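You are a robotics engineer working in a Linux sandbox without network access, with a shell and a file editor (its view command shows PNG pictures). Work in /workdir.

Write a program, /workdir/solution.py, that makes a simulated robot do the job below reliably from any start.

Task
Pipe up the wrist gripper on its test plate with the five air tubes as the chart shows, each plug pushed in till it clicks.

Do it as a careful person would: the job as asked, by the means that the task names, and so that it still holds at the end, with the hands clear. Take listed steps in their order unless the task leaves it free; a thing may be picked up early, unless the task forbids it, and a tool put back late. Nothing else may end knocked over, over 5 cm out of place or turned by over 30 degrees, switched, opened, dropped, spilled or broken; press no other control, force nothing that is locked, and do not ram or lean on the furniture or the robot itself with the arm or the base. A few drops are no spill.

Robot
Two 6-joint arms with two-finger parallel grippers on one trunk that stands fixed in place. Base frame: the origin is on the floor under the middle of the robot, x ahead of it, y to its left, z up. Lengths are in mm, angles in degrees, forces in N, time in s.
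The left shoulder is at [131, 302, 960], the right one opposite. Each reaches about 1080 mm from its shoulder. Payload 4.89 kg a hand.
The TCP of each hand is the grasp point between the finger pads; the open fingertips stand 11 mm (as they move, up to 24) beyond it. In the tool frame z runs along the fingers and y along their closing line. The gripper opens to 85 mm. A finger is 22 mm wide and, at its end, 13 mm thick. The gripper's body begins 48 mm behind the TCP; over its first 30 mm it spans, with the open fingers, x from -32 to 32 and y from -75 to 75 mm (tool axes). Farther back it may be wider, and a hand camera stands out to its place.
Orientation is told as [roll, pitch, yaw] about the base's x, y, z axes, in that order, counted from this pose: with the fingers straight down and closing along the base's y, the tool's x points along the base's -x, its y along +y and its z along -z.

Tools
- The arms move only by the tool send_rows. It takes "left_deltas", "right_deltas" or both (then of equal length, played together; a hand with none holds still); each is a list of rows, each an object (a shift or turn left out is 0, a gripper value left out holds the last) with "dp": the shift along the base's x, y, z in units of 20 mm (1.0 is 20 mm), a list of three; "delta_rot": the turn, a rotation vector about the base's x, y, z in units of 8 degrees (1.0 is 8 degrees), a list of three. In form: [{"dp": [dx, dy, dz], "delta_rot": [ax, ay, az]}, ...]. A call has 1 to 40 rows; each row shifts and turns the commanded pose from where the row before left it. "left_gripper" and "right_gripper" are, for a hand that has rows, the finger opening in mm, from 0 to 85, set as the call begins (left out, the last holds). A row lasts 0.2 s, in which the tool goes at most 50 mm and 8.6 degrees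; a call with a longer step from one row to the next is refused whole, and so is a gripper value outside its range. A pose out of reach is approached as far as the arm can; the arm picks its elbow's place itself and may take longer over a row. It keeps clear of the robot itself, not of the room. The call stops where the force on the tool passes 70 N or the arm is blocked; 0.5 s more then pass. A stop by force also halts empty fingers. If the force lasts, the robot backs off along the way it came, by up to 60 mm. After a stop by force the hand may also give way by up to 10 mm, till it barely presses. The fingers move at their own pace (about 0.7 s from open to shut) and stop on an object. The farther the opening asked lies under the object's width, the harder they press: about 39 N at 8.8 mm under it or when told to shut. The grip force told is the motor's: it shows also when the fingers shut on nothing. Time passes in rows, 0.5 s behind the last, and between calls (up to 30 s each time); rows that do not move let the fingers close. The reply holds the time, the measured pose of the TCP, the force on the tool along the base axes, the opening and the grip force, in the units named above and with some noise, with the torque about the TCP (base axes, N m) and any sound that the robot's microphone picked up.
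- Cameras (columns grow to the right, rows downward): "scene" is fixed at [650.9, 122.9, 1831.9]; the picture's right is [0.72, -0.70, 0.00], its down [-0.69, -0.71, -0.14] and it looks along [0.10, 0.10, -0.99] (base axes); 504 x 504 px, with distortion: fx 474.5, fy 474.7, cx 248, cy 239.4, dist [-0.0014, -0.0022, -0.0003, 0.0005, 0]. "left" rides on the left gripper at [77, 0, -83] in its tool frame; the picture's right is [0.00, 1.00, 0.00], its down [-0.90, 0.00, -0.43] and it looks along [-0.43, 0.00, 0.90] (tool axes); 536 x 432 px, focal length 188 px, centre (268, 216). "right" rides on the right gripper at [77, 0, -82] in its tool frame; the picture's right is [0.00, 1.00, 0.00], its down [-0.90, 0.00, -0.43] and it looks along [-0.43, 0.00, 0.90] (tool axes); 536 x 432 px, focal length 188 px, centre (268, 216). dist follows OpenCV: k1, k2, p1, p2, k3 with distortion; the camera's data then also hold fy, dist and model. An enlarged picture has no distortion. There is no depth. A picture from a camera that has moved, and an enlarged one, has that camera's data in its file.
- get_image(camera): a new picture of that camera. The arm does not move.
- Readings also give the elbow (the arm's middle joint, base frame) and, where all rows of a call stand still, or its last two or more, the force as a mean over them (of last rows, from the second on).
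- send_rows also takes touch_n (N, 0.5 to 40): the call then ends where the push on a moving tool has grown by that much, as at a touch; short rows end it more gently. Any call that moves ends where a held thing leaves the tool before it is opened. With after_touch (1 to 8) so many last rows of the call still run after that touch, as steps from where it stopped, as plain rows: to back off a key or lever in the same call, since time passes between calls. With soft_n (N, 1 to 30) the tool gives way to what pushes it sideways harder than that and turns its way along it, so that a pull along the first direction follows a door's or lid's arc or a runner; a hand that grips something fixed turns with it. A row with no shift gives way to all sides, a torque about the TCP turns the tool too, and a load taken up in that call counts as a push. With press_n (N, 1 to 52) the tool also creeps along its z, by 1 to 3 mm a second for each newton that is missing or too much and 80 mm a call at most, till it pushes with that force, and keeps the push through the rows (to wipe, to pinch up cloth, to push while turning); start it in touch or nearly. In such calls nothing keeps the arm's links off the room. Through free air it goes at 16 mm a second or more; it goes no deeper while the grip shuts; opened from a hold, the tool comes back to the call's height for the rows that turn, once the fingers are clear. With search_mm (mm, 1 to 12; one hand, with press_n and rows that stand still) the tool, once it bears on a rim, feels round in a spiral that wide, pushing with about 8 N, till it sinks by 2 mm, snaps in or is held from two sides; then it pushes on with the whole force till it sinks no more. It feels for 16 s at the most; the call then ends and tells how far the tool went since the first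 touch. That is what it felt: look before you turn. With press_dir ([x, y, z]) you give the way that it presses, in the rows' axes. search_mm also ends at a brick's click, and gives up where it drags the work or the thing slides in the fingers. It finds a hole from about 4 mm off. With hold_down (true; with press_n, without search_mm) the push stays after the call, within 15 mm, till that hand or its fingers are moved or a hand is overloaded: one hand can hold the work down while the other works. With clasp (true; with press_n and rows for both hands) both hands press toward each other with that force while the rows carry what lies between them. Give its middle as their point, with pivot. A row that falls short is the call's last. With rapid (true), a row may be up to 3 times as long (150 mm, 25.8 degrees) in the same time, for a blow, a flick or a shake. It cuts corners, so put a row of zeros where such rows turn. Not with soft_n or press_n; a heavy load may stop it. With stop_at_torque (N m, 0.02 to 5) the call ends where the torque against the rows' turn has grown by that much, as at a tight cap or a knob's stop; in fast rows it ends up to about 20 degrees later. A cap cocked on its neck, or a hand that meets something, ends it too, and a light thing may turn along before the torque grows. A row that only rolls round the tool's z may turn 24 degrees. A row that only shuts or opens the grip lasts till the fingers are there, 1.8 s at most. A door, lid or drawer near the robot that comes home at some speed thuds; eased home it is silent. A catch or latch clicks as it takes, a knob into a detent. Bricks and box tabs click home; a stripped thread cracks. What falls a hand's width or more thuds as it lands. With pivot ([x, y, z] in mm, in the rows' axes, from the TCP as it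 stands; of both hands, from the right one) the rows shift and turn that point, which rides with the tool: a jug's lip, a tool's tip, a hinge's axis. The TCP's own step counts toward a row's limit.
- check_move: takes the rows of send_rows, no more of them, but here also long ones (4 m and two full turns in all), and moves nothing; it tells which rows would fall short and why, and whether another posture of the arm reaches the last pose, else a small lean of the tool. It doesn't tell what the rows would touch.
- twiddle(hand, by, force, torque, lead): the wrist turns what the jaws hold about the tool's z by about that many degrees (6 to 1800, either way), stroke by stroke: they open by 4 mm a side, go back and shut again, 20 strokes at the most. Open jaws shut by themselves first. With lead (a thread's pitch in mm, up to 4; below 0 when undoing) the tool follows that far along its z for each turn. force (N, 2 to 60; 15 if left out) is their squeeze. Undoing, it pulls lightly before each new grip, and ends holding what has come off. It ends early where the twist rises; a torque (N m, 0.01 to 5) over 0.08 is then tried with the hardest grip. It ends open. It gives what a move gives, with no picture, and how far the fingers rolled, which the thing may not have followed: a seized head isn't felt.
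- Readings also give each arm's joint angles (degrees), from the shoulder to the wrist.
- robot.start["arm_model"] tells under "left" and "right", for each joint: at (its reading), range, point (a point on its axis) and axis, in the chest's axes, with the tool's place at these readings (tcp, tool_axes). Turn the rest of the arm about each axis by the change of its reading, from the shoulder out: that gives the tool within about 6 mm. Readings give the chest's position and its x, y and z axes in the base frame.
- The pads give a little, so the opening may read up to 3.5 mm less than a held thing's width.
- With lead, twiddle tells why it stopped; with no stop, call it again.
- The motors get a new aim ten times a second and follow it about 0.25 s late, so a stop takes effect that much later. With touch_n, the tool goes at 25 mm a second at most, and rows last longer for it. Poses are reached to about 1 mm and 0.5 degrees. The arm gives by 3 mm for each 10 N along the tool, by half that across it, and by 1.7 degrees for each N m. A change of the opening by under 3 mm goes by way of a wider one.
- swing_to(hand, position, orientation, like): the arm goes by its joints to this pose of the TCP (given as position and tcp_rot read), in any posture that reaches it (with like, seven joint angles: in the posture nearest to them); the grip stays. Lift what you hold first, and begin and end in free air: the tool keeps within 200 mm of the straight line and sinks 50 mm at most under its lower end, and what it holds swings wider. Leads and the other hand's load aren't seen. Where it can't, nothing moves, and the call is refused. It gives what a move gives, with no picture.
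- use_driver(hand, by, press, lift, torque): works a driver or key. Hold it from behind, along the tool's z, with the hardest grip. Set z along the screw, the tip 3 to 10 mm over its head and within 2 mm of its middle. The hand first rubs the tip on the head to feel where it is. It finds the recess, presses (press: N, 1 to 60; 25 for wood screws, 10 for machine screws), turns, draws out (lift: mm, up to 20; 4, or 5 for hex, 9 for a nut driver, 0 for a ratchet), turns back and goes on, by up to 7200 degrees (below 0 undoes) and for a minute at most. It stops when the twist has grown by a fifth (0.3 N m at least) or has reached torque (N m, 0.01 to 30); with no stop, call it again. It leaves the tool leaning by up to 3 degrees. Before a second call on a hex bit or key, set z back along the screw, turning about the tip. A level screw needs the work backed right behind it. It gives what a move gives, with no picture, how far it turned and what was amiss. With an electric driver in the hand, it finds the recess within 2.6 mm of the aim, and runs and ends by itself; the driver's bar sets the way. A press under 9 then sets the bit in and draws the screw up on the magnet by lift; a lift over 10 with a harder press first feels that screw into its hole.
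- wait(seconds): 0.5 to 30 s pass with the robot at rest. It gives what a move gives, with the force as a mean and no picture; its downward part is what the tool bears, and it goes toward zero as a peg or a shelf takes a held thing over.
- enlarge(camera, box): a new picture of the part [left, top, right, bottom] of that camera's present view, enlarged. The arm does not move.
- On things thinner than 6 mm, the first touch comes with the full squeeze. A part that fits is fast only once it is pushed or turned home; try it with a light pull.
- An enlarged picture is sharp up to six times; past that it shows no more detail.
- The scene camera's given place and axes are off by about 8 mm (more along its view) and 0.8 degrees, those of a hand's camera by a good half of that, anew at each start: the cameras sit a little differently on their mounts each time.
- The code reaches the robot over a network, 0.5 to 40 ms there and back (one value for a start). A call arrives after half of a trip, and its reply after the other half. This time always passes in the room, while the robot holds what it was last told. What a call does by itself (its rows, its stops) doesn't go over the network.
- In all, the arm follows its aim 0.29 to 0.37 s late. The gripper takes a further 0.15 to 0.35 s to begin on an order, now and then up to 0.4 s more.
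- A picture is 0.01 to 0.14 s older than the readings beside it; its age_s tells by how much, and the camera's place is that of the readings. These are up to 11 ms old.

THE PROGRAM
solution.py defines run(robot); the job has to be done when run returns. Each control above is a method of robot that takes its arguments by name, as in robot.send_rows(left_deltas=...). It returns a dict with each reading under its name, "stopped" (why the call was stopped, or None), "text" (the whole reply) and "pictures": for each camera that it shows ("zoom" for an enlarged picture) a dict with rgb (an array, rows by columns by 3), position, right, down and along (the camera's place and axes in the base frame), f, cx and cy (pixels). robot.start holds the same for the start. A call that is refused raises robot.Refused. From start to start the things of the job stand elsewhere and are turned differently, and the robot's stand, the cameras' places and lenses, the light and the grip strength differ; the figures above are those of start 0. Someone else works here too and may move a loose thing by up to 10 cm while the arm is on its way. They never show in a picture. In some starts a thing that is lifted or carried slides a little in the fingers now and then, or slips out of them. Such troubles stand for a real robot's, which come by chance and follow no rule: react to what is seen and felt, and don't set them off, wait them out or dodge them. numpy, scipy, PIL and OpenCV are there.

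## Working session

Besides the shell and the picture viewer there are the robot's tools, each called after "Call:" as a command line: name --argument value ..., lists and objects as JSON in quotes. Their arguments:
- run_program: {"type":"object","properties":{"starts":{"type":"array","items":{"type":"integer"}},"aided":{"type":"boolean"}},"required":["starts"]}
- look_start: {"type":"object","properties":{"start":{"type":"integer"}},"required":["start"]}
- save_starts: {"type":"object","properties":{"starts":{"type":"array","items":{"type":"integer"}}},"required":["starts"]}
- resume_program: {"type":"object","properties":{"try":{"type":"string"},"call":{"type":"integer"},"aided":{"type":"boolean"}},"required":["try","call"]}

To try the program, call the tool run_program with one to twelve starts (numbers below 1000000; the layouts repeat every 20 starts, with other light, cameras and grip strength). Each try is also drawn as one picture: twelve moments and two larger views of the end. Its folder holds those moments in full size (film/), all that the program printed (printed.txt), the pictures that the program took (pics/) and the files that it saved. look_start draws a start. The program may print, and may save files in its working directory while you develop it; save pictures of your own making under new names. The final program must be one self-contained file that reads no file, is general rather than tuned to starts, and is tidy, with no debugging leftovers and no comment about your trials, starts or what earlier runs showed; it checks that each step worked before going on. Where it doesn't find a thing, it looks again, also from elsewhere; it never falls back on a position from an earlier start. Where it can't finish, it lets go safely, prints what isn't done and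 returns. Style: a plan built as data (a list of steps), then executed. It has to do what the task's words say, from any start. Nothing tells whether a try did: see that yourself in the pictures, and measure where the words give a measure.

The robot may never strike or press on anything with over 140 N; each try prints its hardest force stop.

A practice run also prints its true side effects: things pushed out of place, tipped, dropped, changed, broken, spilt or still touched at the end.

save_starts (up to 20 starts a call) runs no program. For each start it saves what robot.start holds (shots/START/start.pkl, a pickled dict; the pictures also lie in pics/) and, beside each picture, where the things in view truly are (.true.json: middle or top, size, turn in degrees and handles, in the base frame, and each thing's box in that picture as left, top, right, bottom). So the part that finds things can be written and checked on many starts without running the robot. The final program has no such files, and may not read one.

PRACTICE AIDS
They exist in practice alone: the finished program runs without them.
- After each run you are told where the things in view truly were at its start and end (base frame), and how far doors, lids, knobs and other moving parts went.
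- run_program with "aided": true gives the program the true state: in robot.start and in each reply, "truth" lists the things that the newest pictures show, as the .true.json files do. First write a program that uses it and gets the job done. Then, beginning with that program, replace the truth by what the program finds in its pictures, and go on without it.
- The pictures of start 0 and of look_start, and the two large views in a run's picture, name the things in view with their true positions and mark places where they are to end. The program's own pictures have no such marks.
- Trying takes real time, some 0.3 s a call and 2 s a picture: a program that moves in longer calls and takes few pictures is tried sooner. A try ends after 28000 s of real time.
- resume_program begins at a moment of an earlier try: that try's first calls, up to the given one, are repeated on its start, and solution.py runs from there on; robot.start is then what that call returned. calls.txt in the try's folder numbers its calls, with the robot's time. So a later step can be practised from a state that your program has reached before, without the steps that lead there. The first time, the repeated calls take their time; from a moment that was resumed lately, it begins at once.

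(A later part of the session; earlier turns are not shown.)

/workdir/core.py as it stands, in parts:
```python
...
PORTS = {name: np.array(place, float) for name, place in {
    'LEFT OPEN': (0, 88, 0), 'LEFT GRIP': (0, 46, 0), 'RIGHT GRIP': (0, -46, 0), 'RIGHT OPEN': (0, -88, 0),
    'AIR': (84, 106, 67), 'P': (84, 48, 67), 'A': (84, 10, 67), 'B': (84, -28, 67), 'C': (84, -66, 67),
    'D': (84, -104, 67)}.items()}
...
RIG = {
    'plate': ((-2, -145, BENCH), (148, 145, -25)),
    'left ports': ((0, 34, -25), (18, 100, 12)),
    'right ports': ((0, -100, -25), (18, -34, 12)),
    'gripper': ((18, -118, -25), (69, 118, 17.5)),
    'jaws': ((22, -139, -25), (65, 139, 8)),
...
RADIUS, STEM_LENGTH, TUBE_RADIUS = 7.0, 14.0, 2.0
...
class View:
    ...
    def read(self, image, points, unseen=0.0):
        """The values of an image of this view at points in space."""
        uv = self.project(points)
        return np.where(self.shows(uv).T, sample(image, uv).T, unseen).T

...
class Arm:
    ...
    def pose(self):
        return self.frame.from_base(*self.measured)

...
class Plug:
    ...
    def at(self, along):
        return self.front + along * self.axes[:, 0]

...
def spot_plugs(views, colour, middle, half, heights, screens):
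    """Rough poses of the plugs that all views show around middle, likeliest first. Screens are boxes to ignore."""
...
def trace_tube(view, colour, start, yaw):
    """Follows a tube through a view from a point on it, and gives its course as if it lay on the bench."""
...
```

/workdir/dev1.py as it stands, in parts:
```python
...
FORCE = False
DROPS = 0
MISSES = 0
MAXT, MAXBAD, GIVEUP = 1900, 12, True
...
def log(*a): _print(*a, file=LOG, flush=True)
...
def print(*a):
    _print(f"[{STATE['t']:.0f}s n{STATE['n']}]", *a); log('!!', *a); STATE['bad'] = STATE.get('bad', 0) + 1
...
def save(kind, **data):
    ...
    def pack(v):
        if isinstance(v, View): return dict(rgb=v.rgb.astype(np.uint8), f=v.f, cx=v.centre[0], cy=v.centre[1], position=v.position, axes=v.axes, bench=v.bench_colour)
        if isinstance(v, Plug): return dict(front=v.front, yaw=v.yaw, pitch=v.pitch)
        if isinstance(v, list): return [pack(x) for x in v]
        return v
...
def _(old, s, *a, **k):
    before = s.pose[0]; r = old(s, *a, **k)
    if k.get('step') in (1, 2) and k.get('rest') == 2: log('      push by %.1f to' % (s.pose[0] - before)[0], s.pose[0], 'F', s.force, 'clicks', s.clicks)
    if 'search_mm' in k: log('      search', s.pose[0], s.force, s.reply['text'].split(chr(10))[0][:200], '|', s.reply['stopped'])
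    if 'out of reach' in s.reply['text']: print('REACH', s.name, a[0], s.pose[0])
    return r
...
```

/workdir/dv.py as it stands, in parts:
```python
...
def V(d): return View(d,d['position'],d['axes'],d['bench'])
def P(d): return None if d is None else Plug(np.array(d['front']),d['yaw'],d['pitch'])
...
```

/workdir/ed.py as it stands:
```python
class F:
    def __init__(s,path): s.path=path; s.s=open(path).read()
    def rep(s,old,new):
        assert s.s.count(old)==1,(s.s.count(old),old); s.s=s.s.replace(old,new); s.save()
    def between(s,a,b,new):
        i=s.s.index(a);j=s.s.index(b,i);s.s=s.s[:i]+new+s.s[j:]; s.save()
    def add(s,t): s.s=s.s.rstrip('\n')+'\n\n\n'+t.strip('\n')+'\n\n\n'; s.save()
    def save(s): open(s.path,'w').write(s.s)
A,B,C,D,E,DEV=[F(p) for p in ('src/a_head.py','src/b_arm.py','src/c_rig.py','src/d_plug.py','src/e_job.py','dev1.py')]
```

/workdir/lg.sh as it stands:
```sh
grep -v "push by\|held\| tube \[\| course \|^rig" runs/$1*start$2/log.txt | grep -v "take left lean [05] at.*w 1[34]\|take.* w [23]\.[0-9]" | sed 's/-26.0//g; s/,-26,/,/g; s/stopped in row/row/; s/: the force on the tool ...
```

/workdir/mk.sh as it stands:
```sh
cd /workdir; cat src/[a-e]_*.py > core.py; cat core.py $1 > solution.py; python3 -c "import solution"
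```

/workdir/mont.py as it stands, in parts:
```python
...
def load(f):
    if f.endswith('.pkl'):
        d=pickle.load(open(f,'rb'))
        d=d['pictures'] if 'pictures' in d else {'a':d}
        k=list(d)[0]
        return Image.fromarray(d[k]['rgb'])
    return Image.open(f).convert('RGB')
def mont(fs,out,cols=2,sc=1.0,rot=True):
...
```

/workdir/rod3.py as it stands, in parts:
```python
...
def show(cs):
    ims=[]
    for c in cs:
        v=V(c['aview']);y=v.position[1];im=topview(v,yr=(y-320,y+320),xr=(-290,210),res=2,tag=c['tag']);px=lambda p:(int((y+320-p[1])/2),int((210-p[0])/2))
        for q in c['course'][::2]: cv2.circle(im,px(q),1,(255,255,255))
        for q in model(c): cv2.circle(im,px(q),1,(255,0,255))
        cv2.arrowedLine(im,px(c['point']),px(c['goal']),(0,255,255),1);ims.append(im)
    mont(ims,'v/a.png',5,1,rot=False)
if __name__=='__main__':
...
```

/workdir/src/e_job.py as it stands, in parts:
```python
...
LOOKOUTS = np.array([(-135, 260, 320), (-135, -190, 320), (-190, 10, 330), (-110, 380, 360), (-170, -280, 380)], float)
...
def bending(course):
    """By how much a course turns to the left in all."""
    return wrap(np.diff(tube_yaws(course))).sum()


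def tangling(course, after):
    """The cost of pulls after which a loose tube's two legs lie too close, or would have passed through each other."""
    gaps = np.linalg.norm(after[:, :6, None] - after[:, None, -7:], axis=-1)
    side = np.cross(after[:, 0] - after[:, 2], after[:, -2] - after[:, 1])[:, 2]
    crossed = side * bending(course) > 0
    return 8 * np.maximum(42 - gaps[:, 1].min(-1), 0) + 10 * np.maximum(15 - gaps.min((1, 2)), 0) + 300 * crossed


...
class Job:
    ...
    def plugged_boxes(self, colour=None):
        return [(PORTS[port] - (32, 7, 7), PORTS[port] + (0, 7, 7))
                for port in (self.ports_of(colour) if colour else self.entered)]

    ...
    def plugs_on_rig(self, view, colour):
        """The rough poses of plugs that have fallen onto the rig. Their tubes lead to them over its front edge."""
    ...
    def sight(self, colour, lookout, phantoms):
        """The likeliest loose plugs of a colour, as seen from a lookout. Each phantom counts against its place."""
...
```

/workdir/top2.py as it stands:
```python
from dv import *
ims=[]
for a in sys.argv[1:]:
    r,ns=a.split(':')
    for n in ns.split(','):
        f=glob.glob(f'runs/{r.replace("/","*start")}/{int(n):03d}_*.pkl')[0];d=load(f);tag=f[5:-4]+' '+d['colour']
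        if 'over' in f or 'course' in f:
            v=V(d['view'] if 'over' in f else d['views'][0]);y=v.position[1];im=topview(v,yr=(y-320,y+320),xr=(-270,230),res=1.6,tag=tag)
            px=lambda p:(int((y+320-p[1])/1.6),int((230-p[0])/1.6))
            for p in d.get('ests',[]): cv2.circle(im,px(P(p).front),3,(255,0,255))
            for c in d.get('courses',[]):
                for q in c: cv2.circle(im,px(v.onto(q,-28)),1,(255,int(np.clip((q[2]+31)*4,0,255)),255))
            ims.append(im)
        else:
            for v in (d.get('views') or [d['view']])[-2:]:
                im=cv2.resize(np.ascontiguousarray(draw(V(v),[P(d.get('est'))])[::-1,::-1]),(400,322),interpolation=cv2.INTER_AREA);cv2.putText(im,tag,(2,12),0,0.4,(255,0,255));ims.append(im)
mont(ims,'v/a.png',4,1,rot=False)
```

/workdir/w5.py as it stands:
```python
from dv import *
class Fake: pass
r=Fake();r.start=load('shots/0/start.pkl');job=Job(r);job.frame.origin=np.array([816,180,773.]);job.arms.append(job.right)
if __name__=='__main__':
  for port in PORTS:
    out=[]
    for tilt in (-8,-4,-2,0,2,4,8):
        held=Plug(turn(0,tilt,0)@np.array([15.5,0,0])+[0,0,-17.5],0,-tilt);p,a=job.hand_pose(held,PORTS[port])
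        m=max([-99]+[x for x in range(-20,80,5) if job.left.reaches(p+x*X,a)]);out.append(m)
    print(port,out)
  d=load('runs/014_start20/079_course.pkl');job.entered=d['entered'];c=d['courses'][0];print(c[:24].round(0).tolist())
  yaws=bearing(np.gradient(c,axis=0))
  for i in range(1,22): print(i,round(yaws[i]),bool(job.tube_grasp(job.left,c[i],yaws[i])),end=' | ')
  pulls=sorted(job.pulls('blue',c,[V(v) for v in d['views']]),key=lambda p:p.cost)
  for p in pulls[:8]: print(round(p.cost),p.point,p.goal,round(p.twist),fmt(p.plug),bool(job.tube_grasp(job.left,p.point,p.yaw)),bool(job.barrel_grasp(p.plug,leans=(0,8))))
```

```bash
cd /workdir && python3 - <<'EOF'
import re
s=open('top2.py').read()
s=s.replace("            ims.append(im)\n        else:","            ims.append(im[110:,100:] if y<0 else im[110:,:300])\n        else:").replace("mont(ims,'v/a.png',4,1","mont(ims,'v/a.png',5,1")
open('top3.py','w').write(s)
EOF
python3 top3.py 036/173:16,21,24,26,31,38,41,44,47,50,52,57,60,65,67; sh lg.sh 036 171 130 | grep -v " close\| over" | head -40
```

```text
wide 0
yellow RIGHT OPEN t 56.1 call 33
 covering ['red']
 pull 1178 yellow left cost 116 [ 29.3 224.3 -31. ] -> [-69.1 157.4] twist 47 lift 15 plug (57,196,y18)
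 covering ['red']
 pull 1513 yellow left cost 133 [ 13. 176.2 -31. ] -> [-146.2 141.8] twist 41 lift 15 plug (-41,177,y27)
 take left lean 7 at [ 10.1 176.5 -8.2] err [-0.1 -0.1 0.7] w 12.1 slack 0.7
!! Taking the yellow tube: the fingers met something on the way down.
 covering ['red']
 pull 1470 yellow left cost 191 [-18.8 180. -31. ] -> [-183.4 67.3] twist 18 lift 15 plug (-51,98,y18)
 covering ['red']
 pull 1600 red left cost 160 [-68. 286.3 -29. ] -> [-158.8 357.5] twist -40 lift 15 plug (-17,287,y-24)
 covering ['red']
 pull 1697 red left cost 98 [-97.3 312.8 -27. ] -> [-133. 407.9] twist -11 lift 15 plug (-58,363,y-28)
red RIGHT GRIP t 275.1 call 162
 covering ['yellow']
 pull 1715 red left cost 157 [-179.9 177.9 -31. ] -> [-179.2 350.6] twist 45 lift 15 plug (-17,242,y-15)
yellow B t 362.8 call 210
 pull 861 yellow left cost 170 [-49.3 128.7 -27. ] -> [-82.6 248.5] twist -16 lift 15 plug (-32,283,y54)
 heard: thud
 STOP 434.8 call 257 row 8 (left hand)
green LEFT GRIP t 457.9 call 269
green C t 499.0 call 295
 covering ['black']
 pull 1106 black left cost 148 [ -91.5 -207.8 -31. ] -> [-173.6 -328.2] twist -22 lift 15 plug (59,-207,y32)
 covering ['black']
 pull 912 black left cost 294 [ -69.5 -332.1 -31. ] -> [ -79.7 -296.1] twist 22 lift 15 plug (29,-267,y15)
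 covering ['black']
 pull 1550 black left cost 169 [-128.4 -227.7 -31. ] -> [-122. -321.3] twist 26 lift 15 plug (22,-252,y43)
black LEFT OPEN t 648.0 call 380
black D t 694.2 call 410
red A t 738.2 call 440
 pull 384 blue left cost 25 [ 54.4 344.1 -31. ] -> [-133.9 337.9] twist 12 lift 15 plug (5,326,y16)
TRIAL 0 hand (-22,326,y21) 75 (-27,367,y22) p0 -> 76 (8,236,y68) p-8 w 13.8
TRIAL 1 hand (-14,378,y4) 77 (14,484,y21) p0 -> 78 (-6,248,y70) p0 w 13.8
TRIAL 2 hand (11,338,y7) 79 (43,423,y15) p0 -> 80 (-22,264,y81) p0 w 13.8
!! REACH left [180.6 417.5 260. ] [106.8 317.9 258. ]
!! REACH left [180.6 417.5 164. ] [109.8 325. 251.7]
TRIAL 3 hand (123,379,y2) 81 (138,369,y-31) p0 -> 82 (9,253,y63) p0 w 13.8
!! REACH left [193.4 324.5 260. ] [109.1 277.5 260.2]
```

View /workdir/v/a.png

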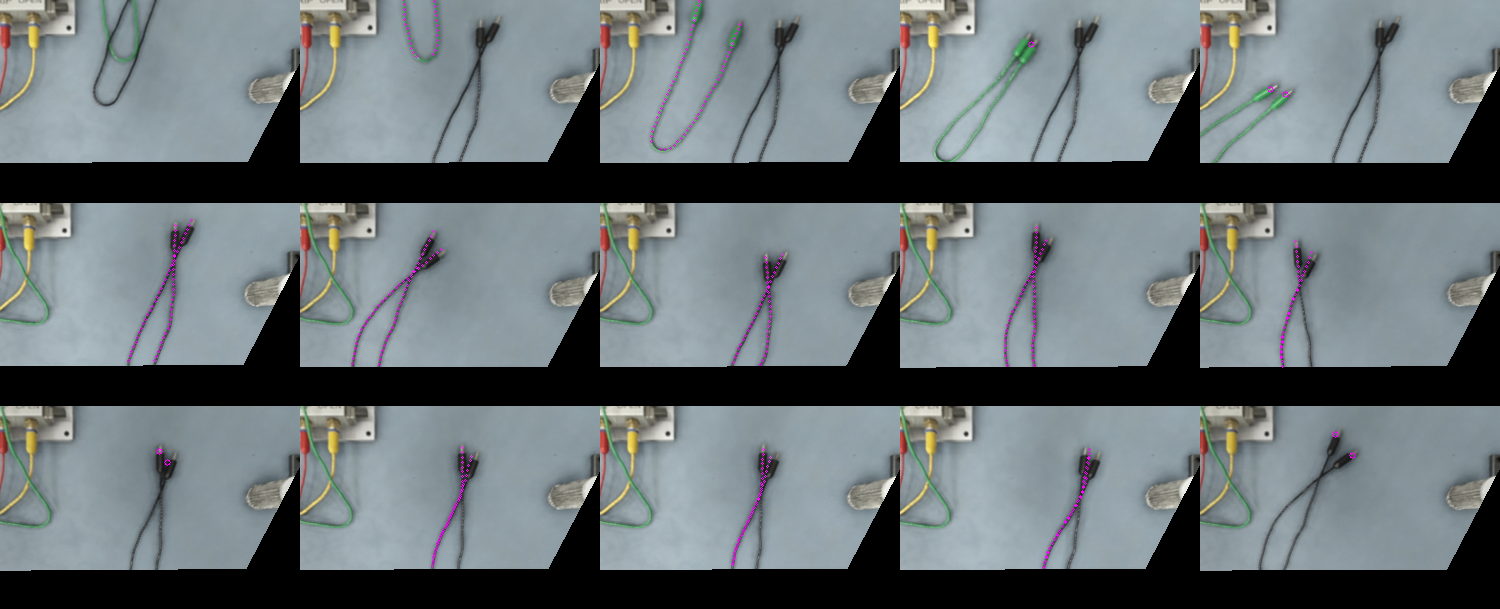

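```bash
cd /workdir && cat > p8.py <<'EOF'
from ed import *
E.rep("""    side = np.cross(after[:, 0] - after[:, 2], after[:, -2] - after[:, 1])[:, 2]
    crossed = side * bending(course) > 0
""","""    states = np.r_[course[None, ::2], after]
    sides = np.cross(states[:, 0] - states[:, 2], states[:, -2] - states[:, 1])[:, 2]
    crossed = sides[1:] * sides[0] < 0
""")
EOF
python3 p8.py; sh mk.sh dev1.py; rm -f log.txt; cat > z4.py <<'EOF'
from w5 import *
for f in sorted(glob.glob('runs/03[345]*/*_over.pkl')):
    d=load(f);v=d['view']
    if np.linalg.norm(v['position']-LOOKOUTS[2])>20: continue
    job.entered=d['entered'];colour=d['colour'];view=V(v)
    tr=[P(t) for t in d['truth'][colour]];tr=[t for t in tr if all(np.linalg.norm(t.front-PORTS[k])>20 for k in job.entered)]
    key=(f[:17],colour,tr and tuple((tr[0].front//8).tolist()))
    if key==globals().get('last'): continue
    last=key
    a=spot_plugs([view],colour,(40,0),(55,170),[24.5],job.plugged_boxes(colour));b=job.plugs_on_rig(view,colour)
    sh=lambda ps:' '.join(f'({p.front[0]:.0f},{p.front[1]:.0f},{p.front[2]:.0f},y{p.yaw:.0f},{p.score:.2f})' for p in ps[:2])
    print(f[5:-9].replace('_start',''),colour,'T',sh(tr),'| spot',sh(a),'| trace',sh(b))
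EOF
python3 z4.py | sed 's/,0.00)/)/g; s/,24,/,/g; s/,0.95)/)/'
```

```text
033140/045 red T (65,-5,28,y-22) | spot (72,-4,y-15,1.15) | trace (76,-2,y-3)
033144/017 yellow T (47,144,15,y35) | spot (40,137,y30,1.09) | trace (42,139,y35)
033146/039 red T (69,135,12,y17) | spot (58,127,y15,1.07) | trace (58,129,y19)
033147/047 red T (67,9,26,y-17) | spot (70,10,y-15,1.19) | trace (72,9,y-11)
033150/031 yellow T (66,-34,26,y-25) | spot (70,-32,y-15,1.12) | trace (73,-36,y-16)
033154/016 yellow T (63,62,28,y9) | spot (66,64,y15,1.12) (-10,44,y-165,0.84) | trace (69,62,y10)
033156/055 black T (103,-95,5,y26) | spot (94,-96,y0,1.09) (23,-8,y-165,0.94) | trace (3,-95,y-2)
034143/021 yellow T (75,-28,29,y-10) | spot (81,-31,y-15,1.15) | trace (82,-31,y-10)
034143/054 green T (124,-100,-14,y164) | spot (99,-89,y15,0.78) | trace (98,-94,y8)
034144/093 blue T (48,42,y-53) | spot (52,42,y-45,1.07) | trace (53,46,y-31)
034144/143 blue T (-40,176,-26,y-88) (48,187,-26,y-3) | spot (-10,163,y-180,0.94) | trace 
034145/037 yellow T (55,-57,29,y-27) | spot (58,-60,y-30,1.13) (-13,-33,y165,0.76) | trace (60,-60,y-27)
034145/139 red T (-107,5,-26,y30) | spot  | trace 
034146/040 red T (67,-0,29,y-20) | spot (73,-1,y-15,1.19) | trace (78,2,y-5)
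034146/073 red T (63,6,26,y-20) | spot (67,7,y-15,1.16) | trace (65,6,y-17)
034146/172 green T (-92,39,-26,y40) | spot  | trace 
034146/223 green T (-120,65,-26,y-22) | spot  | trace 
034147/054 red T (63,27,y-8) | spot (63,25,y-15,0.99) | trace (65,26,y-9)
034147/106 blue T (54,49,25,y-56) | spot (59,48,y-60,0.98) | trace (28,104,y-54)
034148/035 green T (69,-65,y-2) | spot (72,-65,y0,1.02) | trace (71,-65,y-4)
034148/081 red T (130,160,-24,y65) | spot (89,146,y75,0.98) | trace (90,141,y70)
034148/120 red T (127,158,-24,y63) | spot (89,142,y60,0.90) | trace (89,141,y66)
034148/159 red T (127,157,-24,y60) | spot (89,142,y60,0.90) | trace (86,135,y63)
034148/198 red T (88,131,-8,y57) | spot (45,110,y-165,0.67) | trace (66,118,y36)
034148/290 red T  | spot  | trace 
034149/022 yellow T (60,-49,28,y-26) | spot (63,-52,y-30,1.08) | trace (68,-52,y-28)
034150/027 yellow T (53,128,11,y41) | spot (48,123,y30,1.13) (-11,77,y-135,0.70) | trace (45,124,y36)
034154/017 yellow T (49,-27,28,y-18) | spot (54,-28,y-15,1.20) | trace (54,-26,y-11)
034154/064 black T (53,-138,11,y-21) | spot (43,-125,y-15,1.05) (24,-10,y-165,0.92) | trace (42,-134,y-18)
034156/095 blue T (48,39,y-51) | spot (52,38,y-45,1.01) | trace (43,116,y8)
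034156/102 blue T (21,147,-19,y-168) | spot  | trace 
035143/019 yellow T (71,-40,28,y-20) | spot (78,-40,y-15,1.20) | trace (78,-42,y-23)
035143/042 black T (100,-290,-26,y28) (118,-324,-26,y28) | spot (5,-121,y-165,0.98) (45,-116,y0,0.97) | trace 
035144/060 blue T (47,41,y-53) | spot (50,41,y-45,1.08) | trace (50,41,y-41)
035145/036 yellow T (53,-31,28,y-24) | spot (58,-29,y-15,1.18) | trace (58,-29,y-9)
035146/036 red T (63,6,29,y-15) | spot (66,5,y-15,1.21) | trace (67,5,y-15)
035147/048 red T (62,40,y-6) | spot (64,42,y0,1.03) | trace (67,39,y-3)
035147/059 blue T (65,55,y-48) | spot (68,54,y-45,0.94) | trace (27,102,y-50)
035148/065 blue T (20,161,-24,y84) | spot (-6,148,y90,0.94) | trace 
035149/059 blue T (103,156,-26,y13) | spot (67,138,y15,0.78) | trace 
035149/075 blue T (94,182,-26,y18) | spot (58,157,y15,1.03) | trace (58,160,y18)
035150/052 blue T (104,155,-26,y13) | spot (67,138,y15,0.74) | trace (60,134,y45)
035150/057 blue T (93,159,-26,y21) | spot (54,139,y15,0.85) | trace 
035150/064 blue T (97,162,-26,y19) | spot (57,141,y15,0.99) | trace 
035154/017 yellow T (61,-45,28,y-25) | spot (67,-43,y-15,1.11) | trace (70,-48,y-27)
035154/033 black T (54,-131,12,y-19) | spot (49,-119,y-15,1.08) (24,-8,y-165,0.97) | trace (95,-100,y-1)
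035156/064 blue T (-40,354,-26,y-75) (-14,375,-26,y-26) | spot  | trace 
```

```bash
cd /workdir && cat > p9.py <<'EOF'
from ed import *
E.between("    def plugs_on_rig(self","    def sight(self",'''    def plugs_on_rig(self, view, colour):
        """The rough poses of plugs that have fallen onto the gripper."""
        level = RIG['gripper'][1][2] + RADIUS
        plugs = spot_plugs([view], colour, (40, 0), (55, 150), [level], self.plugged_boxes(colour))
        return [plug for plug in plugs if len(trace_tube(view, colour, plug.at(-31), plug.yaw + 180)) > 9]

''')
EOF
python3 p9.py; sh mk.sh dev1.py; rm -f log.txt; sed -i "s/,'| spot',sh(a),'| trace',sh(b))/,sh(b)) if (colour=='black' or len(b)!=1) else 0/" z4.py; python3 z4.py | sed 's/,0.00)/)/g; s/,24,/,/g'
```

```text
033156/055 black T (103,-95,5,y26) (23,-9,y-165,0.94) (43,-107,y-15,0.88)
034144/143 blue T (-40,176,-26,y-88) (48,187,-26,y-3) 
034145/139 red T (-107,5,-26,y30) 
034146/172 green T (-92,39,-26,y40) 
034146/223 green T (-120,65,-26,y-22) 
034148/198 red T (88,131,-8,y57) 
034148/290 red T  
034154/064 black T (53,-138,11,y-21) (43,-125,y-15,1.06) (24,-9,y-165,0.93)
034156/102 blue T (21,147,-19,y-168) 
035143/042 black T (100,-290,-26,y28) (118,-324,-26,y28) (5,-120,y-165,0.98) (45,-117,y0,0.97)
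035147/059 blue T (65,55,y-48) 
035149/075 blue T (94,182,-26,y18) 
035154/033 black T (54,-131,12,y-19) (46,-119,y-15,1.09) (24,-8,y-165,0.97)
035156/064 blue T (-40,354,-26,y-75) (-14,375,-26,y-26) 
```

```bash
cd /workdir && cat > p10.py <<'EOF'
from ed import *
E.between("    def plugs_on_rig(self","    def sight(self",'''    def plugs_on_rig(self, view, colour):
        """The rough poses of plugs that have fallen onto the gripper."""
        level, doubt = RIG['gripper'][1][2] + RADIUS, 0.3 * (colour == 'black')  # the rig has black parts of its own
        return [replace(plug, score=plug.score - doubt)
                for plug in spot_plugs([view], colour, (40, 0), (55, 150), [level], self.plugged_boxes(colour))]

''')
EOF
python3 p10.py; sed -i 's/^DROPS = 0/DROPS = 2/; s/^MISSES = 0/MISSES = 1/' dev1.py
python3 - <<'EOF'
from ed import *
DEV.rep("print('REACH', s.name, a[0], s.pose[0])","log('REACH', s.name, np.array(a[0]), s.pose[0])")
EOF
sh mk.sh dev1.py; rm -f log.txt; rm -rf src_v7; cp -r src src_v7; grep "REACH" runs/035_start140/log.txt -B8 -A4 | cut -c1-160
```

```text
      push by 10.4 to [ 60.6 -27.7  85. ] F [-2.3 -3.3 -1.8] clicks 2
      push by 9.0 to [ 69.6 -28.2  84.7] F [-31.9   1.3   1.6] clicks 3
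green LEFT GRIP t 197.9 call 122
   11 over (176,-161,-26,y0,s1.18) (189,-204,-26,y0,s1.15) | true (173,-160,-26,y3) (187,-203,-26,y3)
   12 course green 64 -25
      pull 319 green left cost 818 [  19.4 -219.8  -31. ] -> [-119.5 -279.2] twist -45 lift 15 plug (92,-188,-26,y9)
   13 tube [  19.4 -219.8  -31. ] 10 (array([  19.3, -219.4,  -31. ]), np.float64(9.999999999999972))
      take left lean 0 at [  19.3 -219.4   -8.9] err [ 0.7 -1.   2.6] w 11.5 slack 1.5
!! REACH left [np.float64(17.001506732845574), np.float64(-217.96557802209048), 230.0] [  20.5 -219.4  153.7]
!! Taking the green tube: the fingers met something on the way down.
   14 over (176,-161,-26,y0,s1.16) (192,-203,-26,y0,s1.12) | true (173,-160,-26,y3) (187,-203,-26,y3)
      covering ['black']
   15 course green 64 -25
```

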